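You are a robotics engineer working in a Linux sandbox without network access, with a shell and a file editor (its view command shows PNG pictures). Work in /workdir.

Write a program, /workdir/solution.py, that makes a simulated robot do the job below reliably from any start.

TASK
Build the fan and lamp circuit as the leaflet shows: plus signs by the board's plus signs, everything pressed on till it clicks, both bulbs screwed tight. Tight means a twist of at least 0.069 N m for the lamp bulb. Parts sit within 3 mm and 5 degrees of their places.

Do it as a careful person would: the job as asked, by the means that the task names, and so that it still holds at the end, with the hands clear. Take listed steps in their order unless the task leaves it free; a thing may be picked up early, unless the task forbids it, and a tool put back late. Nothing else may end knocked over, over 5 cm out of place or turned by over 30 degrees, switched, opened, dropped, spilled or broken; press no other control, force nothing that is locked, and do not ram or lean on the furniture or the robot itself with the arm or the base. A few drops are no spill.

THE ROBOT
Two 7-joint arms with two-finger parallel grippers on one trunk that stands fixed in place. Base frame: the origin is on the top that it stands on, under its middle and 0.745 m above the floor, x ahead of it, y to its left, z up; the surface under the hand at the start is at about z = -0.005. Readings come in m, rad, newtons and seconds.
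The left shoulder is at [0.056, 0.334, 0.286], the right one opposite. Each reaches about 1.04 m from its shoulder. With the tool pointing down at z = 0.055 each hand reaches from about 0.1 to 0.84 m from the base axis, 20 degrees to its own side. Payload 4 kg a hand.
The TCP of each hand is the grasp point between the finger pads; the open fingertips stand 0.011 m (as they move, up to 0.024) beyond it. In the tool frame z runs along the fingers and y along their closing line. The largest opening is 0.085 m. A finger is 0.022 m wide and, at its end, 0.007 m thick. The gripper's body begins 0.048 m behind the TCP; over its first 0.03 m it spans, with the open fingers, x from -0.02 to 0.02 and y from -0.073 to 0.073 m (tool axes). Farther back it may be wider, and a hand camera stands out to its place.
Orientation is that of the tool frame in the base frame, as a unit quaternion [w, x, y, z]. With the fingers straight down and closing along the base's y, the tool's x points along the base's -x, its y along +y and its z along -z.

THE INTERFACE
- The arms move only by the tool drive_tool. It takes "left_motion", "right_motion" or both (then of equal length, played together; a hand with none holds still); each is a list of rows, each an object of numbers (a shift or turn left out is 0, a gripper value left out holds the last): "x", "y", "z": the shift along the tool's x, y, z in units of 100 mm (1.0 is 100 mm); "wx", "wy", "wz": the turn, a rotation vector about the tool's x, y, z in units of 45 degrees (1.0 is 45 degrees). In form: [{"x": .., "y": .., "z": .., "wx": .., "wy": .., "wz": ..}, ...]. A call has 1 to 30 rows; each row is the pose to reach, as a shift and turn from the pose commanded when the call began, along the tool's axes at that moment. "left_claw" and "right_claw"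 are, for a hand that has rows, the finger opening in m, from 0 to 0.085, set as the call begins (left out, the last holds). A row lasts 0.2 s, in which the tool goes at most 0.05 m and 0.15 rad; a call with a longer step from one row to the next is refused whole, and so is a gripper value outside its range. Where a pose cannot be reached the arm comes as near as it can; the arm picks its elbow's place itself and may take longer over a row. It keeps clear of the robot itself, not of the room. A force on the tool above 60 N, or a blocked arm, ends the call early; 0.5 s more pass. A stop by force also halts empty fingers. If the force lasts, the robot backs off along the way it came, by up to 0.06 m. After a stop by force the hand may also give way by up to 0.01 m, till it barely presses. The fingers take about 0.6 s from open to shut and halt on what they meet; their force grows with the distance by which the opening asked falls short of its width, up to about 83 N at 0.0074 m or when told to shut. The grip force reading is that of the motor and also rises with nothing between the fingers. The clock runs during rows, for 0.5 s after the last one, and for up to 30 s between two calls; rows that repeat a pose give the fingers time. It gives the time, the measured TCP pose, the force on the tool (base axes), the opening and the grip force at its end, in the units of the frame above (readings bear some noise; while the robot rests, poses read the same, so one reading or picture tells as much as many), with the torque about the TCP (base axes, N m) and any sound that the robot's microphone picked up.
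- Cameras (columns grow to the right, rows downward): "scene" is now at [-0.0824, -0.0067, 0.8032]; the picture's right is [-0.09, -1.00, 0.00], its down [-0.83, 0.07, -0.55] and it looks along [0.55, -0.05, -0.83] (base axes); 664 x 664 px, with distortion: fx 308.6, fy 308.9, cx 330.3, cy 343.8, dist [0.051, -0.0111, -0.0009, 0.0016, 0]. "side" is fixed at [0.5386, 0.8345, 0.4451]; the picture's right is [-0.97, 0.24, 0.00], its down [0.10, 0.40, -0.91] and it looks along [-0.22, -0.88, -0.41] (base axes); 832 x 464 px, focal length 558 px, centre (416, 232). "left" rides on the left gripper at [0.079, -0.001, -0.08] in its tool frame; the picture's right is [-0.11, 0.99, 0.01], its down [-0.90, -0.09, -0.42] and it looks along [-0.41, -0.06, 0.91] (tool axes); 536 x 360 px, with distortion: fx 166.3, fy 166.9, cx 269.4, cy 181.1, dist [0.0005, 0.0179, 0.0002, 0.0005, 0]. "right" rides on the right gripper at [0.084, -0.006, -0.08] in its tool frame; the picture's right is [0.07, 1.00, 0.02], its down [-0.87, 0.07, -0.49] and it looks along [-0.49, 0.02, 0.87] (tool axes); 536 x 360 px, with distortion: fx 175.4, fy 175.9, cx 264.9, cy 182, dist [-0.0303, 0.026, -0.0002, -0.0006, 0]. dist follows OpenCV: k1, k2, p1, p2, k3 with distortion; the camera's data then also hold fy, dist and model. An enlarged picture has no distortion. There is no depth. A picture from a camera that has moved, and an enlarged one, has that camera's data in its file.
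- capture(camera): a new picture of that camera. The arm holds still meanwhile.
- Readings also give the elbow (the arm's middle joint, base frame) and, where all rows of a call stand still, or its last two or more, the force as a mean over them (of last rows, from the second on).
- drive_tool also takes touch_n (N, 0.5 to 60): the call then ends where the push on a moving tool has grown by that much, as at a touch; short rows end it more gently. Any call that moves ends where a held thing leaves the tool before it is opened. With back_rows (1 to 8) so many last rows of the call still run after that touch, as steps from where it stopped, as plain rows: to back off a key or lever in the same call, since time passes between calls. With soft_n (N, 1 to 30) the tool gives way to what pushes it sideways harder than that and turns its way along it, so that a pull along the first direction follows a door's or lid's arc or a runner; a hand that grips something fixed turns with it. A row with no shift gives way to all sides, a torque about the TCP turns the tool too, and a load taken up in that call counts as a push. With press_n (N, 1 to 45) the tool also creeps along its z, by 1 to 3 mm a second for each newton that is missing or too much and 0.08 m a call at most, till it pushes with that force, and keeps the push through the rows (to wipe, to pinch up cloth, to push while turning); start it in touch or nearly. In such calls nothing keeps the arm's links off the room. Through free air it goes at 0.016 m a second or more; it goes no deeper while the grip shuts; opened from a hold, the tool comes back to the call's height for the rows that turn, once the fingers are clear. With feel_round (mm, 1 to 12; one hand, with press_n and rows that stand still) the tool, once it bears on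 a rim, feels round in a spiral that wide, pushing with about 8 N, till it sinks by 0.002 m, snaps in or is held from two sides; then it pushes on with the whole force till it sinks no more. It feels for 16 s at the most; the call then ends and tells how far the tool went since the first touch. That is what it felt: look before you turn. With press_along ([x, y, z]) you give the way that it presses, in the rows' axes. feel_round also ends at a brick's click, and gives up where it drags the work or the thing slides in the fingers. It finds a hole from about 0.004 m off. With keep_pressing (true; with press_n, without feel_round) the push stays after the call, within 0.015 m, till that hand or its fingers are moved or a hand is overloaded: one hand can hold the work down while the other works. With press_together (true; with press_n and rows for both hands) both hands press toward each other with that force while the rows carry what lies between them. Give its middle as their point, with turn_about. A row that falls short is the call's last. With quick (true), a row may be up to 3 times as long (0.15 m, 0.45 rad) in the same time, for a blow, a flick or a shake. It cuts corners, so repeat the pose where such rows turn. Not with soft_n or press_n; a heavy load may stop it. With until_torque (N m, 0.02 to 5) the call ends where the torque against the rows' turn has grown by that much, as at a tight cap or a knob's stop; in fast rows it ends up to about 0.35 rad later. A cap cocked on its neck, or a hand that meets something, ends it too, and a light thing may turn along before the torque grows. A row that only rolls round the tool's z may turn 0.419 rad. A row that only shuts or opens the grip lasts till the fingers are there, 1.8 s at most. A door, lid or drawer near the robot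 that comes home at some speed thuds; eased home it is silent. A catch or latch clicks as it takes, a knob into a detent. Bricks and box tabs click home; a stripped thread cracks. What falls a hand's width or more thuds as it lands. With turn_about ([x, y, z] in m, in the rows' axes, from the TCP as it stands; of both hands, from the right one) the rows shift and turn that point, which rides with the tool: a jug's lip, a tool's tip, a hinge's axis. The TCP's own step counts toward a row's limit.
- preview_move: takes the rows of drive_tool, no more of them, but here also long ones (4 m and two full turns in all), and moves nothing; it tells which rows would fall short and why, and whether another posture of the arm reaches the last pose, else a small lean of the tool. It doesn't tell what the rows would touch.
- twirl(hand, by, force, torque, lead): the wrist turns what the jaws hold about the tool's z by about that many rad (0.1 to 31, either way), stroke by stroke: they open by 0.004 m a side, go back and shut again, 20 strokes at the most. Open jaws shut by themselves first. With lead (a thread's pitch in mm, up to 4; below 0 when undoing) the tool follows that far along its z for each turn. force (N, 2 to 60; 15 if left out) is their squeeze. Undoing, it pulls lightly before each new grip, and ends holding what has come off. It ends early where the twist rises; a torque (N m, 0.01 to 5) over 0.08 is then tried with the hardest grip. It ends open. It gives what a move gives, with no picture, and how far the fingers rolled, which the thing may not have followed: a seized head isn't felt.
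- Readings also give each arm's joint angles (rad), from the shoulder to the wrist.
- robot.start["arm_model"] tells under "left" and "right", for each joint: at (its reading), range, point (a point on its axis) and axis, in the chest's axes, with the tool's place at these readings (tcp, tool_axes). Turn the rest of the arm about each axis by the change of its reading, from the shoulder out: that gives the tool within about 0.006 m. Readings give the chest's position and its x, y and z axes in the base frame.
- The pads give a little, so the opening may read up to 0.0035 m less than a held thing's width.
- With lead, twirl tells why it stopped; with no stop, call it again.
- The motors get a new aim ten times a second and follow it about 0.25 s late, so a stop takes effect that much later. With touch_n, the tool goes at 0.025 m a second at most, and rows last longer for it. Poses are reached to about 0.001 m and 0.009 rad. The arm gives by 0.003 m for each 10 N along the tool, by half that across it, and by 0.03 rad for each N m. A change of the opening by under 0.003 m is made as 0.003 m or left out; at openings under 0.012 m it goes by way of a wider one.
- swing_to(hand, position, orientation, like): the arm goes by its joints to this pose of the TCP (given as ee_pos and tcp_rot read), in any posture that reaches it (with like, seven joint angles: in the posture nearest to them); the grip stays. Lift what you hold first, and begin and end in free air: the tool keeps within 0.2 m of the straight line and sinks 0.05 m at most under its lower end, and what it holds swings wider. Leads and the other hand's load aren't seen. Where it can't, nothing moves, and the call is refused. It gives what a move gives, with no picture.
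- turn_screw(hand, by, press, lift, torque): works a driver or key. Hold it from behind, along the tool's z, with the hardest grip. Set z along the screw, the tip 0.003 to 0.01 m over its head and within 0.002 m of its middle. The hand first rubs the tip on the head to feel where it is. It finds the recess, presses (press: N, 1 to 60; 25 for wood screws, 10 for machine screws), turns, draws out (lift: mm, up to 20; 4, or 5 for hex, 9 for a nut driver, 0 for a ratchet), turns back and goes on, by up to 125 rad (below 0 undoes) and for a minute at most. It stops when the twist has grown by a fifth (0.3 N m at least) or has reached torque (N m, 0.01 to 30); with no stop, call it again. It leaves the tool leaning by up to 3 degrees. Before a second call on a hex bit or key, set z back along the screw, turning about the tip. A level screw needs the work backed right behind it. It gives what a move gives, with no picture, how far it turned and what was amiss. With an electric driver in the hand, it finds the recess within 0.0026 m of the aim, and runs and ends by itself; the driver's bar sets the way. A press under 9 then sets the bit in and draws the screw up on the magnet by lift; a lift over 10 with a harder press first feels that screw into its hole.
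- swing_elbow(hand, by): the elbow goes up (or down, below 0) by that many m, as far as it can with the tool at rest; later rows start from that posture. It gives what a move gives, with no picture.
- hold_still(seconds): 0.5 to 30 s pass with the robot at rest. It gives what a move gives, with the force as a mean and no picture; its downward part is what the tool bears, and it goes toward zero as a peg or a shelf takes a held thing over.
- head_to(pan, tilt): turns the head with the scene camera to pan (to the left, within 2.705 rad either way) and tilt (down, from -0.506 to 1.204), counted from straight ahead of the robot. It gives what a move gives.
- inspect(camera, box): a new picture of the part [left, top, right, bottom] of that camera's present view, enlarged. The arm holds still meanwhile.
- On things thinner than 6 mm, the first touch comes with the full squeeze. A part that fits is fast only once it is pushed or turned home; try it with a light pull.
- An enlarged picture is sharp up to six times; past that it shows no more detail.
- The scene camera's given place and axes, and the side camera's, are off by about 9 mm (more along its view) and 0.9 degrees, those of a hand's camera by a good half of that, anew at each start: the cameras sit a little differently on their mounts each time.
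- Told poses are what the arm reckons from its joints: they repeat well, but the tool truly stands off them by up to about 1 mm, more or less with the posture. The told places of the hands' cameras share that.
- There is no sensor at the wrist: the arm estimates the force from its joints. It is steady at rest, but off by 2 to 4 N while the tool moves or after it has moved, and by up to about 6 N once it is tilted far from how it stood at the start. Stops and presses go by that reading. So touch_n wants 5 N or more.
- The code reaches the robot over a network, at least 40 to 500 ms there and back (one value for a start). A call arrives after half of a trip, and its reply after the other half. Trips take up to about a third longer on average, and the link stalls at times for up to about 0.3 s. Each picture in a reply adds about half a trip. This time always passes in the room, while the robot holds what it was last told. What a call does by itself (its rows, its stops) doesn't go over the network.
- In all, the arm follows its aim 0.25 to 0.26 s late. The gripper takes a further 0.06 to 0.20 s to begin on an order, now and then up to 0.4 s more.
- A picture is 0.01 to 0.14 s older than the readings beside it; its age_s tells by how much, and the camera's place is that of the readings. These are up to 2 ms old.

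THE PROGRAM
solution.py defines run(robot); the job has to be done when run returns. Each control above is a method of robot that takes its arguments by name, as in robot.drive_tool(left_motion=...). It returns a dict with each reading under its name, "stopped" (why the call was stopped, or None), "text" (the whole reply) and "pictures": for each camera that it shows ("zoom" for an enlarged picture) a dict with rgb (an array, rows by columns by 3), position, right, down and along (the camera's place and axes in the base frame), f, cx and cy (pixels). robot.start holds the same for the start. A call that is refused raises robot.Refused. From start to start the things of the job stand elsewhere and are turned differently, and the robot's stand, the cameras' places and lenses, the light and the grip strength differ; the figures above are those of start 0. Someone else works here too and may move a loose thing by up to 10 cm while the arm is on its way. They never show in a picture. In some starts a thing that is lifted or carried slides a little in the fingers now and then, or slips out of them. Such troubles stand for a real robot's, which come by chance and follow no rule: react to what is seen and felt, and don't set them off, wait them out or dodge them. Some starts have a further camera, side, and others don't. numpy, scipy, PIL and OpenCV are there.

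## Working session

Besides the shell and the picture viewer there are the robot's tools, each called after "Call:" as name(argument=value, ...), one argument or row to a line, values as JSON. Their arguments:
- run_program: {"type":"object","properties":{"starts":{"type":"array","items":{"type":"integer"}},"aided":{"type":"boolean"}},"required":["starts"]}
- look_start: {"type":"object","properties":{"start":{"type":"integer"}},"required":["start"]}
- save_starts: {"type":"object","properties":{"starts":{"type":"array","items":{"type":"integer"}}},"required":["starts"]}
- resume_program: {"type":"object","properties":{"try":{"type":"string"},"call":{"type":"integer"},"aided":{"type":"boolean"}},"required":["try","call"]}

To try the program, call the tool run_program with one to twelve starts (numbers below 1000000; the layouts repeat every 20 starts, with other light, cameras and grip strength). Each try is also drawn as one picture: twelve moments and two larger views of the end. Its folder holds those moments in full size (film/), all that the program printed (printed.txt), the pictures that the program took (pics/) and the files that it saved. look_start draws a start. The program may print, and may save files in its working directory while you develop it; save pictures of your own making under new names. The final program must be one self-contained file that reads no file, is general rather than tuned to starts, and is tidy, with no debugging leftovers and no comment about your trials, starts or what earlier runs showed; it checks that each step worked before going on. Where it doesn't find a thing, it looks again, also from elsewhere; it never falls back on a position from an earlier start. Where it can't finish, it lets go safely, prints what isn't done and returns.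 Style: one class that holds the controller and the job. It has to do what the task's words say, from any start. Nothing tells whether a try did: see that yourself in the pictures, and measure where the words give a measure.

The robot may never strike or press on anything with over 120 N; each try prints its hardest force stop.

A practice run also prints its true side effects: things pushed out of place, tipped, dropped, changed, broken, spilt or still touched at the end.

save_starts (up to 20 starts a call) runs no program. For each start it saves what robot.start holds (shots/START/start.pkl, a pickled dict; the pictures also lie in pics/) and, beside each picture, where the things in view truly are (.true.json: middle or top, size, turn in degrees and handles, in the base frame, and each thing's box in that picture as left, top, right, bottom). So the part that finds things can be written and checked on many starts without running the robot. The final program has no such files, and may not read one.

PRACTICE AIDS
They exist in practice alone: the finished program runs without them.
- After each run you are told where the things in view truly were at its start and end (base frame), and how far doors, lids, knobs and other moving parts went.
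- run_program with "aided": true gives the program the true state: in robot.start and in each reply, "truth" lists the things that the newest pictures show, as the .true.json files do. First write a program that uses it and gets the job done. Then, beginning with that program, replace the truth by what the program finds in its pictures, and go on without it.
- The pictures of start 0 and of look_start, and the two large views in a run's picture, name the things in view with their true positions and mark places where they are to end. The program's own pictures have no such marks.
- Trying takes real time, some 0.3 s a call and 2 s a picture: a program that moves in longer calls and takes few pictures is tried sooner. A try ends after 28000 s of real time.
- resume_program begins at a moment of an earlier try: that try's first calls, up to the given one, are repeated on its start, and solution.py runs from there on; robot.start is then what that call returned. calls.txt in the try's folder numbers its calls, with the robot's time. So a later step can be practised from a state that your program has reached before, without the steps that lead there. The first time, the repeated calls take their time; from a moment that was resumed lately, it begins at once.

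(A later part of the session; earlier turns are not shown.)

View /workdir/tmp/a.png

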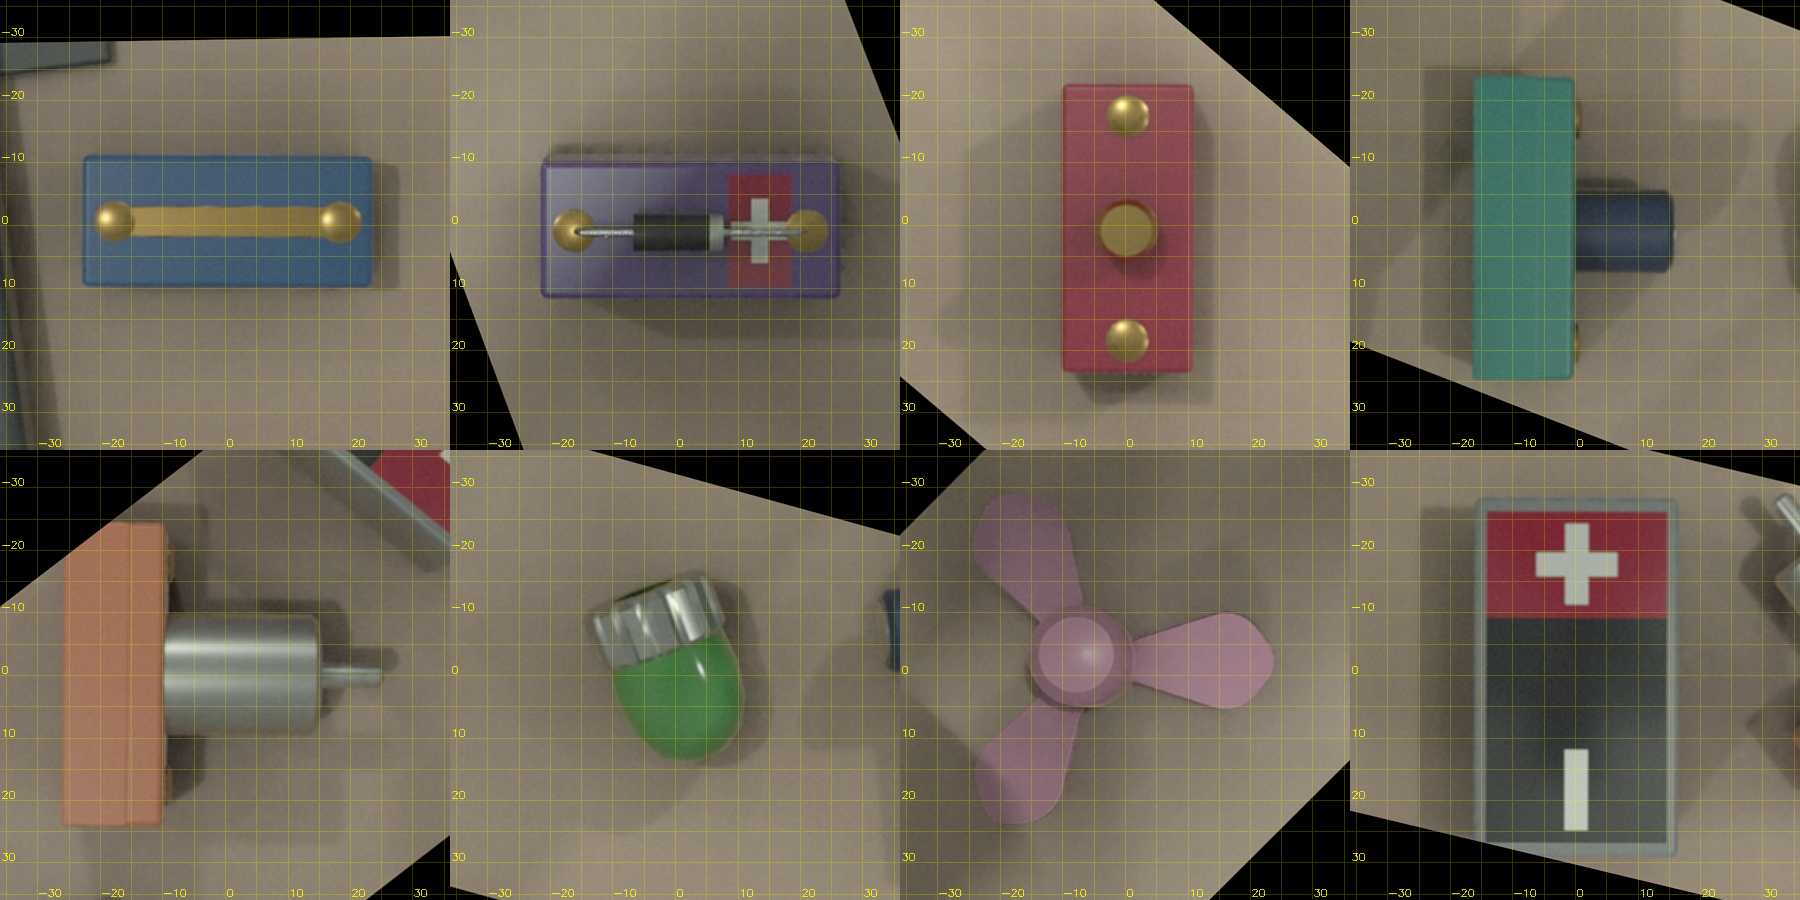

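```bash
cd /workdir && ls && wc src/*.py && cat src/a_geometry.py
```

```text
dv.py
lib.py
mont.py
pics
runs
shots
solution.py
src
start0
t1.py
tmp
x1.py
x2.py
xlib.py
  250  1411 10394 src/a_geometry.py
  234  1488 11581 src/b_board.py
  102   755  5667 src/c_room.py
  273  1536 14753 src/m_control.py
   44   280  2467 src/z_dev.py
  903  5470 44862 total
"""Builds the fan and lamp circuit with two arms, guided by the hand cameras.

The board's printed pattern gives the scale of the kit and calibrates both cameras. Parts are
found by colour and measured by fitting their shapes. A part that lies on its side, or that no
single grasp can take to its place, is first set down upright on a free spot and gripped anew.
"""
import heapq
from functools import lru_cache
from itertools import product
from types import SimpleNamespace as Record

import cv2
import numpy as np
from numpy.linalg import inv, norm
from scipy import ndimage
from scipy.optimize import least_squares
from scipy.spatial.transform import Rotation

MM = 0.001
DEG = np.pi / 180
HANDS = ("left", "right")
OTHER = {"left": "right", "right": "left"}
X, Y, Z = np.eye(3)
DOWN = np.diag([-1.0, 1.0, -1.0, 1.0])


# ---------------------------------------------------------------- poses


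def pose_of(rotation, position):
    pose = np.eye(4)
    pose[:3, :3], pose[:3, 3] = rotation, position
    return pose


def shift(vector):
    return pose_of(np.eye(3), vector)


def turn(vector):
    return pose_of(cv2.Rodrigues(np.array(vector, float))[0], 0.0)


def turn_about(pose, vector):
    """A pose turned on the spot, about base axes."""
    return pose_of(turn(vector)[:3, :3] @ pose[:3, :3], pose[:3, 3])


def nudge(step):
    """The pose made of a shift (first three numbers) and a rotation vector (last three)."""
    return shift(step[:3]) @ turn(step[3:6])


def rotation_vector(pose):
    return Rotation.from_matrix(pose[:3, :3]).as_rotvec()


def apply(pose, points):
    return np.asarray(points) @ pose[:3, :3].T + pose[:3, 3]


def unit(vectors):
    return vectors / np.maximum(norm(vectors, axis=-1, keepdims=True), 1e-12)


def heading(vector):
    return np.arctan2(vector[1], vector[0])


def first(items):
    return items[0]


def shortfall(value, wanted):
    """A penalty that is 0 from the wanted value on and 1 at zero."""
    return np.maximum(1 - value / wanted, 0) ** 2


def box_gap(points, pose, half):
    """Signed distance from a box, given by the pose of its middle and its half sizes."""
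    beyond = np.abs((points - pose[:3, 3]) @ pose[:3, :3]) - half
    return norm(np.maximum(beyond, 0), axis=-1) + np.minimum(beyond.max(-1), 0)


def rod(start, end, radius, count):
    """Balls (x, y, z, radius) in a row."""
    return np.c_[np.linspace(start, end, count), np.full(count, radius)]


def carried(tools, balls):
    """The middles of tool-frame balls at each of several tool poses."""
    return balls[:, :3] @ tools[:, :3, :3].transpose(0, 2, 1) + tools[:, None, :3, 3]


def ball_gap(points, balls):
    """Distance from the nearest of some balls."""
    flat = points.reshape(-1, 3)
    square = (flat**2).sum(1)[:, None] + (balls[:, :3] ** 2).sum(1) - 2 * flat @ balls[:, :3].T
    return (np.sqrt(np.maximum(square, 0)) - balls[:, 3]).min(1).reshape(points.shape[:-1])


# ---------------------------------------------------------------- the robot's shape

MAST = np.vstack([
    [[0, 0, 0.02, 0.066], [-0.11, 0, 0.82, 0.1]],
    rod([-0.09, -0.013, 0.098], [0.066, -0.013, 0.098], 0.023, 7),
    rod([-0.09, 0.013, 0.098], [0.066, 0.013, 0.098], 0.023, 7),
    rod([0, 0, 0.1], [-0.14, 0, 0.72], 0.032, 16),
])
UPPER_ARM = (np.linspace(0.17, 1, 6), [0.06, 0.06, 0.06, 0.06, 0.06, 0.072])
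FOREARM = (np.linspace(0.2, 1, 5), [0.058, 0.052, 0.048, 0.05, 0.06])
WRIST = (np.array([0.2, 0.36]), [0.048, 0.044])
ARM_RADII = np.r_[UPPER_ARM[1], FOREARM[1], WRIST[1]]
JOINT_WEIGHTS = np.array([1, 1, 1, 1, 0.6, 0.8, 0.25])
WIDEST = 0.085
ABOVE_FINGERS = 14 * DEG  # a hand camera's free view is centred this far above its axis
LOW_THINGS = 0.06  # the board with its parts is no higher than this
PARKING = ((0.3, 0.37), (0.2, 0.42))  # distances from the shoulder, and heights


def make_arm(model, chest):
    """The arm's joints and tool in the base frame, with all readings at zero."""
    motion, points, axes = shift(chest), [], []
    for point, axis, angle in zip(np.array(model["point"]), unit(np.array(model["axis"])), model["at"]):
        points.append(apply(motion, point))
        axes.append(np.round(motion[:3, :3] @ axis))
        motion = motion @ shift(point) @ turn(-angle * axis) @ shift(-point)
    tool = motion @ pose_of(np.transpose(model["tool_axes"]), model["tcp"])
    tool[:3, :3] = np.round(tool[:3, :3])
    shoulder = np.r_[points[0][:2], points[1][2]]
    return Record(
        points=np.array(points), axes=np.array(axes), tool=tool, limits=np.array(model["range"]),
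        shoulder=shoulder, lengths=np.diff([points[1][2], points[3][2], points[5][2], tool[2, 3]]),
        column=np.vstack([rod(shoulder * [1, 1, 0.05], shoulder * [1, 1, 0.8], 0.052, 7),
                          np.r_[shoulder, 0.072]]))


def forward(arm, angles):
    """Joint places, joint axes and tool poses for rows of joint angles."""
    angles = np.atleast_2d(angles)
    frame = np.tile(np.eye(3), (len(angles), 1, 1))
    place = np.tile(arm.points[0], (len(angles), 1))
    places, axes = [], []
    links = np.diff(np.vstack([arm.points, arm.tool[:3, 3]]), axis=0)
    for axis, link, angle in zip(arm.axes, links, angles.T[:, :, None, None]):
        places.append(place)
        axes.append(frame @ axis)
        skew = np.array([[0, -axis[2], axis[1]], [axis[2], 0, -axis[0]], [-axis[1], axis[0], 0]])
        frame = frame @ (np.eye(3) + np.sin(angle) * skew + (1 - np.cos(angle)) * (skew @ skew))
        place = place + frame @ link
    tools = np.tile(np.eye(4), (len(angles), 1, 1))
    tools[:, :3, :3], tools[:, :3, 3] = frame @ arm.tool[:3, :3], place
    return np.stack(places, 1), np.stack(axes, 1), tools


def converge(arm, angles, tool, rounds=3):
    """Moves each row of joint angles the shortest way to a tool pose; also gives what is missed."""
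    angles = np.atleast_2d(angles)
    for remaining in range(rounds, -1, -1):
        places, axes, tools = forward(arm, angles)
        twist = Rotation.from_matrix(tool[:3, :3] @ tools[:, :3, :3].transpose(0, 2, 1)).as_rotvec()
        error = np.c_[tool[:3, 3] - tools[:, :3, 3], 0.3 * twist]
        if remaining:
            rates = np.concatenate([np.cross(axes, tools[:, None, :3, 3] - places), 0.3 * axes], 2)
            gram = rates.transpose(0, 2, 1) @ rates + 2e-5 * np.eye(6)
            angles = angles + (rates @ np.linalg.solve(gram, error[..., None]))[..., 0]
    return angles, norm(error, axis=1)


def ball_joint_angles(frames):
    """Both sets of z-y-z angles that give some rotations."""
    first = np.arctan2(frames[:, 1, 2], frames[:, 0, 2])
    middle = np.arccos(np.clip(frames[:, 2, 2], -1, 1))
    last = np.arctan2(frames[:, 2, 1], -frames[:, 2, 0])
    return np.c_[first, middle, last], np.c_[first + np.pi, -middle, last + np.pi]


def elbow_bend(arm, tools):
    """The elbow angle that tool poses call for."""
    upper, fore, hand = arm.lengths
    span = norm(tools[..., :3, 3] - hand * tools[..., :3, 2] - arm.shoulder, axis=-1)
    return np.arccos(np.clip((span**2 - upper**2 - fore**2) / (2 * upper * fore), -1, 1))


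def in_reach(arm, tools):
    bend = elbow_bend(arm, tools)
    return (bend > 0.42) & (bend < arm.limits[3, 1] - 0.035)


def limit_room(arm, angles):
    return np.minimum(angles - arm.limits[:, 0], arm.limits[:, 1] - angles)


def postures(arm, tool):
    """Joint angles that reach a tool pose, with the elbow at places round its circle."""
    if not in_reach(arm, tool):
        return np.zeros((0, 7))
    upper, fore, hand = arm.lengths
    bend = elbow_bend(arm, tool)
    reach = tool[:3, 3] - hand * tool[:3, 2] - arm.shoulder
    along = unit(reach)
    across = unit(np.cross(along, Z))
    swivel = np.arange(-105, 106, 15)[:, None] * DEG
    lift = np.arctan2(fore * np.sin(bend), upper + fore * np.cos(bend))
    outward = np.cos(swivel) * np.cross(across, along) + np.sin(swivel) * across
    bone = np.cos(lift) * along + np.sin(lift) * outward
    hinge = np.cross(outward, along)
    elbow = np.stack([np.cross(hinge, bone), hinge, bone], 2)
    wrist = (elbow @ turn(bend * Y)[:3, :3]).transpose(0, 2, 1) @ tool[:3, :3] @ arm.tool[:3, :3].T
    angles = np.vstack([np.c_[first, np.full(len(swivel), bend), last]
                        for first in ball_joint_angles(elbow) for last in ball_joint_angles(wrist)])
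    angles = (angles * arm.axes.sum(1) + np.pi) % (2 * np.pi) - np.pi
    angles, missed = converge(arm, angles, tool, 2)
    return angles[(missed < MM) & (limit_room(arm, angles).min(1) > 0.03)]


def joint_line(start, goal, step=0.05):
    return np.linspace(start, goal, int((np.abs(goal - start) * np.sqrt(JOINT_WEIGHTS)).max() / step) + 2)


def nearly_straight(track):
    """Whether a track keeps near the line between its ends, as one swing must."""
    off = norm(track - np.linspace(track[0], track[-1], len(track)), axis=1).max()
    return off < 0.15 and track[:, 2].min() > track[[0, -1], 2].min() - 0.035


def arm_points(places, tools):
    """The middles of the balls (radii: ARM_RADII) that stand for an arm."""
    joints = [places[:, 1], places[:, 3], places[:, 5], tools[:, :3, 3]]
    return np.concatenate([start[:, None] + link[0][:, None] * (end - start)[:, None] for start, end, link
                           in zip(joints, joints[1:], (UPPER_ARM, FOREARM, WRIST))], 1)


def fingertip(opening):
    """How far the fingertips stand beyond the TCP."""
    return np.sqrt((57.15 * MM) ** 2 - (opening / 2 - 5.2 * MM) ** 2) - 32.7 * MM


def gripper_balls(opening, camera):
    """Balls that stand for the fingers, the gripper's body and its cameras, in the tool frame."""
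    tip, half = fingertip(opening) / MM, opening / 2 / MM
    side = [[x, half + 3.5, tip - 3.5, 4] for x in (-7.5, 0, 7.5)]
    side += [[x, half + 6.5, tip - back, 7.5] for x in (-5, 5) for back in (12, 22, 32)]
    side += [[x, half + out, tip - back, 10] for x in (-6, 6) for out, back in ((8, 44), (23, 50))]
    side += [[x, half / 2 + 10, tip - 68, 13] for x in (-9, 9)]
    side += [[0, half / 2 + 43, tip - 73, 15], [0, 61, tip - 97, 15], [0, 20, -72, 24],
             [-42, 10, -94, 18], [52, 26, -150, 27]]
    middle = [[0, 0, -65, 24], [0, 0, -118, 42], [0, 0, -155, 42], [-42, 0, -110, 22], [52, 0, -116, 15],
              [55, 0, -150, 24], [*(camera / MM - 20 * Z), 24]]
    return np.vstack([side, np.multiply(side, [1, -1, 1, 1]), middle]) * MM
```

```bash
cd /workdir && cat src/b_board.py src/c_room.py
```

```text
# ---------------------------------------------------------------- pictures


def camera_pose(shot):
    axes = np.c_[shot["right"], shot["down"], shot["along"]]
    return pose_of(Rotation.from_matrix(axes).as_matrix(), shot["position"])


def project(view, points):
    """Pixels of base-frame points in an enlarged picture; far outside it for points behind it."""
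    local = (points - view.pose[:3, 3]) @ view.pose[:3, :3]
    depth = local[..., 2:]
    return np.where(depth > MM, local[..., :2] / np.maximum(depth, MM) * view.f + view.centre, -1e4)


def rays(view, pixels):
    flat = (np.asarray(pixels) - view.centre) / view.f
    return np.concatenate([flat, np.ones_like(flat[..., :1])], -1) @ view.pose[:3, :3].T


def on_level(view, pixels, height):
    """Where the rays through pixels meet a level plane."""
    way = rays(view, pixels)
    return view.pose[:3, 3] + way * ((height - view.pose[2, 3]) / np.minimum(way[..., 2:], -1e-3))


def in_picture(view, pixels, border=1):
    return ((pixels >= border) & (pixels <= np.array(view.rgb.shape[1::-1]) - 1 - border)).all(-1)


def sample(image, pixels, outside=None):
    """Image values at pixels (rows by columns by 2)."""
    border = {"borderMode": cv2.BORDER_REPLICATE} if outside is None else {"borderValue": outside}
    method = cv2.INTER_NEAREST if image.dtype == np.uint8 else cv2.INTER_LINEAR
    return cv2.remap(image, np.ascontiguousarray(pixels, np.float32), None, method, **border)


def log_colours(view):
    return np.log(view.rgb.astype(np.float32) + 4)


def level_grid(low, high, height, cell):
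    """Points of a level plane; rows run along x and columns along y."""
    x, y = np.meshgrid(np.arange(low[0], high[0], cell), np.arange(low[1], high[1], cell), indexing="ij")
    return np.stack([x, y, np.full_like(x, height)], -1)


def paint_hull(image, view, points, value=1):
    """Fills the outline of a convex body, as far as it lies before the camera."""
    depth = (points - view.pose[:3, 3]) @ view.pose[:3, 2] - 0.01
    if (depth <= 0).all():
        return
    if (depth <= 0).any():
        front, back = points[depth > 0], points[depth <= 0]
        share = depth[depth > 0, None] / (depth[depth > 0, None] - depth[depth <= 0])
        cuts = front[:, None] + share[..., None] * (back - front[:, None])
        points = np.vstack([front, cuts.reshape(-1, 3)])
    hull = cv2.convexHull(np.round(project(view, points) * 8).astype(np.int32))
    cv2.fillConvexPoly(image, hull, value, shift=3)


def paint_balls(image, view, balls):
    angles = np.arange(10)[:, None] * np.pi / 5
    toward = unit(balls[:, :3] - view.pose[:3, 3])
    across = unit(np.cross(toward, [0.3, 0.5, 0.8]))
    for ball, first, second in zip(balls, across, np.cross(toward, across)):
        paint_hull(image, view, ball[:3] + 1.12 * ball[3] * (np.cos(angles) * first + np.sin(angles) * second))


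def peaks(profiles):
    """Where each row has its maximum, to a fraction of a step, and how high that is."""
    rows = np.arange(len(profiles))
    at = np.clip(profiles.argmax(1), 1, profiles.shape[1] - 2)
    before, top, after = (profiles[rows, at + step] for step in (-1, 0, 1))
    inner = (top >= before) & (top >= after)
    return at + inner * (after - before) / np.maximum(4 * top - 2 * (before + after), 1e-9), top * inner


# ---------------------------------------------------------------- the board
# Millimetres of a kit at scale 1, as in the leaflet's view from above: x right, y away.

BOARD_HALF = np.array([147.0, 101.0])
BOARD_THICKNESS = 10.0
STUD_SPACING, STUD_HEIGHT = 32.0, 7.0
POWER, RED, GREEN, MOTOR, BUZZER, RAIL, PAIR = -110.0, -45.0, 8.3, 65.7, 119.0, 75.0, 28.7
SLOTS = {
    "middle bridge": (-16.3, RAIL, 0), "corner bridge": (91.3, RAIL, 0), "near bridge": (37.9, -RAIL, 0),
    "fuse": (-76.9, RAIL, 0), "diode": (-76.9, -RAIL, 0),
    "left resistor": (RED, -PAIR, 90), "right resistor": (GREEN, -PAIR, 90),
    "buzzer": (BUZZER, PAIR, 90), "capacitor": (BUZZER, -PAIR, 90),
    "left lamp": (RED, PAIR, 90), "right lamp": (GREEN, PAIR, 90),
    "motor": (MOTOR, 0.0, 90), "power pack": (POWER, 0.0, 90),
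}
TRACKS = [((POWER, y), (BUZZER, y)) for y in (-RAIL, RAIL)]
TRACKS += [((x, -RAIL), (x, RAIL)) for x in (POWER, RED, GREEN, MOTOR, BUZZER)]
TRACK_WIDTH, OUTLINE_WIDTH, OUTLINE_HALF = 3.0, 0.6, (23.4, 9.55)


def slot_frame(name, scale=1.0):
    """A slot's pose on the board; its x runs along the studs, toward the plus sign if it has one."""
    x, y, angle = SLOTS[name]
    return shift([x * scale, y * scale, 0]) @ turn(angle * DEG * Z)


@lru_cache(None)
def board_marks():
    """Points on the copper tracks and slot outlines, their normals and the lines' widths."""
    lines = [(np.r_[start, 0], np.r_[end, 0], TRACK_WIDTH) for start, end in TRACKS]
    corners = np.array([[1, 1, 0], [-1, 1, 0], [-1, -1, 0], [1, -1, 0], [1, 1, 0]]) * [*OUTLINE_HALF, 0]
    for name in SLOTS:
        outline = apply(slot_frame(name), corners)
        lines += [(start, end, OUTLINE_WIDTH) for start, end in zip(outline, outline[1:])]
    marks = []
    for start, end, width in lines:
        along = unit(end - start)
        for point in np.linspace(start + 3 * along, end - 3 * along, int(norm(end - start) / 3)):
            in_slot = any((np.abs(apply(inv(slot_frame(name)), point)) < [26, 5, 1]).all() for name in SLOTS)
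            tracks = sum(norm(point[:2] - np.clip(point[:2], *track)) < 5 for track in TRACKS)
            if (tracks == 1 and not in_slot) if width == TRACK_WIDTH else tracks == 0:
                marks.append(np.r_[point, np.cross(Z, along), width])
    marks = np.array(marks)
    return marks[:, :3], marks[:, 3:6], marks[:, 6]


def board_corners(board, margin=0.0):
    signs = np.array([[1, 1], [-1, 1], [-1, -1], [1, -1]])
    return apply(board.pose, np.c_[signs * (BOARD_HALF * board.scale + margin), np.zeros(4)])


def spot_board(view):
    """The best match for the board's frame and tracks in a picture, and its quality."""
    cell = 3 * MM
    grid = level_grid((-0.05, -0.75), (0.75, 0.75), 5 * MM, cell)
    pixels = project(view, grid)
    seen = (sample(view.hidden, pixels, 1) == 0).astype(np.float32)
    blue = sample(cv2.GaussianBlur(log_colours(view)[..., 2], (0, 0), 0.7), pixels)
    lines = np.minimum(cv2.morphologyEx(blue, cv2.MORPH_BLACKHAT, np.ones((5, 5))), 0.3) * seen
    lines = cv2.GaussianBlur(lines, (0, 0), 1)
    points, _, widths = board_marks()
    best = (0.0, None)
    for angle, scale in product(np.arange(-45, 46, 2) * DEG, np.arange(0.9, 1.12, 0.035) * MM):
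        board = Record(pose=turn((angle - np.pi / 2) * Z), scale=scale)
        corners = board_corners(board)[:, 1::-1] / cell
        middle = np.ceil(corners.max(0)).astype(int) + 2
        pattern = np.zeros(2 * middle[::-1] + 1, np.float32)
        cv2.polylines(pattern, [np.round(corners + middle).astype(np.int32)], True, 1.0)
        tracks = apply(board.pose, points[widths == TRACK_WIDTH] * scale)[:, :2] / cell + middle[::-1]
        pattern[tuple(np.round(tracks).astype(int).T)] = 1
        pattern = cv2.GaussianBlur(pattern, (0, 0), 1)
        pattern = (pattern - pattern.mean()) / pattern.std() / pattern.size
        spread = cv2.blur(lines**2, pattern.shape[::-1]) - cv2.blur(lines, pattern.shape[::-1]) ** 2
        _, quality, _, at = cv2.minMaxLoc(cv2.filter2D(lines, -1, pattern) / np.sqrt(spread + 5e-4))
        if quality > best[0]:
            board.pose[:3, 3] = grid[at[1], at[0]]
            best = (quality, board)
    return best


def find_marks(view, board, reach, outlines):
    """Pixels at which the board's lines are seen within reach of where they are expected."""
    points, normals, widths = board_marks()
    darkness = -log_colours(view)[..., 2]
    step = 0.2
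    found, pixels = [], []
    for width in (TRACK_WIDTH, OUTLINE_WIDTH)[:1 + outlines]:
        chosen = np.flatnonzero(widths == width)
        flank = int((width / 2 + 1.2) / step)
        half = int(reach / MM / step) + flank
        across = points[chosen, None] + normals[chosen, None] * step * np.arange(-half, half + 1)[:, None]
        along = np.cross(normals[chosen], Z)[:, None]
        strips = [project(view, apply(board.pose, (across + side * along) * board.scale)) for side in (-1, 0, 1)]
        profile = np.mean([sample(darkness, strip) for strip in strips], 0)
        core = ndimage.gaussian_filter1d(profile, max(width / 3, 0.3) / step)
        rim = ndimage.gaussian_filter1d(profile, 0.3 / step)
        before, after = rim[:, :-2 * flank], rim[:, 2 * flank:]
        at, height = peaks(core[:, flank:-flank] - (before + after) / 2)
        lopsided = np.abs(before - after)[np.arange(len(at)), np.round(at).astype(int)]
        good = (height > (0.08 if width == TRACK_WIDTH else 0.025)) & (lopsided < 0.7 * height)
        good &= ~sample(view.hidden, strips[1], 1).any(1)
        seen = points[chosen] + normals[chosen] * step * (at + flank - half)[:, None]
        found.append(chosen[good])
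        pixels.append(project(view, apply(board.pose, seen[good] * board.scale)))
    return np.concatenate(found), np.vstack(pixels)


def fit_board(view, board, reaches, free=(0, 1, 2, 3, 4, 5)):
    """The board's pose as one picture shows it, and the marks that bear it out; else None."""
    points, normals, _ = board_marks()
    pose, axes = board.pose, np.eye(6)[list(free)]
    for reach in reaches:
        found, pixels = find_marks(view, Record(pose=pose, scale=board.scale), reach, reach < 3 * MM)
        if len(found) < 15:
            continue
        way = rays(view, pixels)

        def misses(step):
            back = inv(pose @ nudge(step @ axes))
            eye, local = apply(back, view.pose[:3, 3]), way @ back[:3, :3].T
            hits = eye - local * eye[2] / local[:, 2:]
            return np.r_[((hits - points[found] * board.scale) * normals[found]).sum(1) / MM, 5 * step]

        fit = least_squares(misses, np.zeros(len(axes)), loss="cauchy", f_scale=reach / MM / 8, x_scale=0.01)
        pose = pose @ nudge(fit.x @ axes)
        found = found[np.abs(fit.fun[:len(found)]) < 0.35]
    if np.abs(normals[found]).sum(0)[:2].min() < 10:
        return None
    return Record(pose=pose, points=points[found])


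def calibrate(sightings, board, mounts):
    """The board's pose and scale and the cameras' mounts that best explain views of the board."""
    def unpack(step):
        pose = board.pose @ shift(step[:3]) @ turn(step[3] * Z)
        moved = {hand: mounts[hand] @ nudge(part) for hand, part in zip(HANDS, step[5:].reshape(2, 6))}
        return Record(pose=pose, scale=board.scale * (1 + step[4])), moved

    def misses(step):
        guess, moved = unpack(step)
        rows = [step[5:] / np.tile(np.repeat([6 * MM, 0.7 * DEG], 3), 2)]
        for seen in sightings:
            camera = seen.tool @ moved[seen.hand]
            way = seen.rays @ camera[:3, :3].T
            offset = apply(guess.pose, seen.points * guess.scale) - camera[:3, 3]
            across = (np.eye(3) - way[:, :, None] * way[:, None]).reshape(-1, 3)
            miss = (offset - way * (offset * way).sum(1, keepdims=True)).ravel()
            # The tool stands a little off its told place, differently in each view.
            weight, play = 1 / (0.04 * MM * np.sqrt(len(way))), 1 / (0.4 * MM)
            slack = np.linalg.solve(across.T @ across + (play / weight) ** 2 * np.eye(3), across.T @ miss)
            rows += [(miss - across @ slack) * weight, slack * play]
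        return np.concatenate(rows)

    return unpack(least_squares(misses, np.zeros(17), x_scale=0.01).x)


# ---------------------------------------------------------------- the room

CHROMA = np.array([[0.707, -0.707, 0.0], [0.408, 0.408, -0.816]], np.float32).T  # reddish, yellowish
LEAFLET_HEIGHT, LEAFLET_DEPTH, LEAFLET_SLOPE = 0.635, 0.46, 60 * DEG  # lengths in its widths
TALL_THINGS = 0.3  # nothing on the table is higher than this
BASE_PLATE = 0.058  # half the side of the plate under each arm
MAP_LOW, MAP_HIGH, MAP_CELL = np.array([-0.2, -1.1]), np.array([0.95, 1.1]), 5 * MM
MAP_LEVELS = 40


def seen_colours(view, points):
    pixels = project(view, points)[None]
    return sample(log_colours(view), pixels)[sample(view.hidden, pixels, 1) == 0]


def read_palette(views, board):
    """The log colours of the board's face and of the wooden top, as one camera shows them."""
    points = level_grid((-0.3, -0.22), (0.3, 0.1), 0, 6 * MM).reshape(-1, 3)
    beyond = (np.abs(points[:, :2]) - BOARD_HALF * board.scale).max(1)
    face, wood = (np.median(np.vstack([seen_colours(view, apply(board.pose, points[chosen])) for view in views]), 0)
                  for chosen in (beyond < -0.02, beyond > 0.02))
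    return Record(face=face, wood=wood)


def warmth(view):
    """For each pixel 1 where it is as warm in colour as the wood, -1 where it is grey, 0 if hidden."""
    axis = CHROMA @ ((view.palette.wood - view.palette.face) @ CHROMA)
    share = (cv2.GaussianBlur(log_colours(view), (0, 0), 1) - view.palette.face) @ (axis / (axis @ axis))
    return (np.clip(3 * (share - 0.45), -1, 1) * (view.hidden == 0)).astype(np.float32)


def find_walls(views, board, table):
    """The far and side edges of the wooden top, each as an outward normal and an offset."""
    cell = 0.01
    grid = level_grid((0.05, -1.3), (1.1, 1.3), table, cell)
    votes = np.array([sample(warmth(view), project(view, grid), 0) for view in views])
    wood = cv2.morphologyEx((votes.max(0) > 0.6).astype(np.uint8), cv2.MORPH_OPEN, np.ones((3, 3))) > 0
    grey = ~wood & (votes.min(0) < -0.6)

    def edge(angle):
        normal = np.array([np.cos(angle), np.sin(angle), 0])
        bins = board.pose[:3, 3] @ normal + np.arange(0.22, 1.3, cell)
        inner, outer = (np.convolve(np.histogram(grid[mask] @ normal, bins)[0], np.ones(4), "valid")
                        for mask in (wood, grey))
        length = np.minimum(inner[:-4] - 3 * inner[4:], outer[4:]) * cell / 4
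        return length.max(), normal, bins[length.argmax() + 4] - cell / 2

    options = [[edge(angle + side * np.pi / 2) for side in (-1, 0, 1)] for angle in np.arange(-30, 30.5, 1) * DEG]
    best = max(options, key=lambda edges: sum(map(first, edges)))
    return [(normal, offset) for length, normal, offset in best if length > 0.15]


def leaflet_corners(leaflet):
    """The wedge that the leaflet and its stand fill; its pose is that of the middle of its foot."""
    section = ((0, 0), (LEAFLET_DEPTH, 0), (LEAFLET_HEIGHT / np.tan(LEAFLET_SLOPE), LEAFLET_HEIGHT))
    return apply(leaflet.pose, leaflet.width * np.array([[x, y, z] for x in (-0.5, 0.5) for y, z in section]))


def find_leaflet(views, board, table):
    """The pose and width at which the foot and the lower sides of the leaflet part paper from wood."""
    up = np.array([0, np.cos(LEAFLET_SLOPE), np.sin(LEAFLET_SLOPE)])
    edges = [(x * X, -up) for x in np.linspace(-0.48, 0.48, 15)]
    edges += [(x * X + rise * up, 2 * x * X) for x in (-0.5, 0.5) for rise in np.linspace(0.03, 0.2, 6)]
    points, outward = np.array(edges).transpose(1, 0, 2)
    images = [warmth(view) for view in views]
    for view, image in zip(views, images):
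        paint_hull(image, view, board_corners(board, 8 * MM), 0)
    pose, width = shift((table - board.pose[2, 3]) * Z) @ board.pose @ shift(0.2 * Y), 435 * board.scale
    for step, count, band in ((0.014, 10, 0.018), (0.005, 5, 0.008), (0.002, 4, 0.004)):
        steps = np.arange(-count, count + 1) * step
        poses = np.array([pose @ shift([x, y, 0]) @ turn(3 * angle * Z) for x, y, angle in product(steps, repeat=3)])
        widths = width + 2 * steps[np.abs(steps) < 0.026]
        score = np.array([sum(
            side * sample(image, project(view, carried(poses, points * width + side * band * outward)), 0).sum(1)
            for view, image in zip(views, images) for side in (-1, 1)) for width in widths])
        pose, width = poses[score.max(0).argmax()], widths[score.max(1).argmax()]
    return Record(pose=pose, width=width)


def leaflet_gap(leaflet, points):
    local = (points - leaflet.pose[:3, 3]) @ leaflet.pose[:3, :3] / leaflet.width
    section = np.max([local[..., 2] * np.cos(LEAFLET_SLOPE) - local[..., 1] * np.sin(LEAFLET_SLOPE),
                      local[..., 1] - LEAFLET_DEPTH, local[..., 2] - LEAFLET_HEIGHT], 0)
    aside = np.abs(local[..., 0]) - 0.5
    return leaflet.width * np.where((section > 0) & (aside > 0), np.hypot(section, aside), np.maximum(section, aside))


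def room_gap(room, points):
    """Distance from the walls, the leaflet and the things that don't belong to the kit."""
    if room.leaflet is None:
        return points[..., 2] - room.table - TALL_THINGS
    gap = leaflet_gap(room.leaflet, points)
    for normal, offset in room.walls:
        gap = np.minimum(gap, offset - points @ normal)
    if room.clutter is None:
        return np.minimum(gap, points[..., 2] - room.table - TALL_THINGS / 2)
    cells = np.round((points - np.r_[MAP_LOW, room.table]) / MAP_CELL).astype(int)
    inside = np.clip(cells, 0, np.array(room.clutter.shape) - 1)
    above = np.maximum(cells - inside, 0)[..., 2] * MAP_CELL
    return np.minimum(gap, np.hypot(room.clutter[inside[..., 0], inside[..., 1], inside[..., 2]], above))
```

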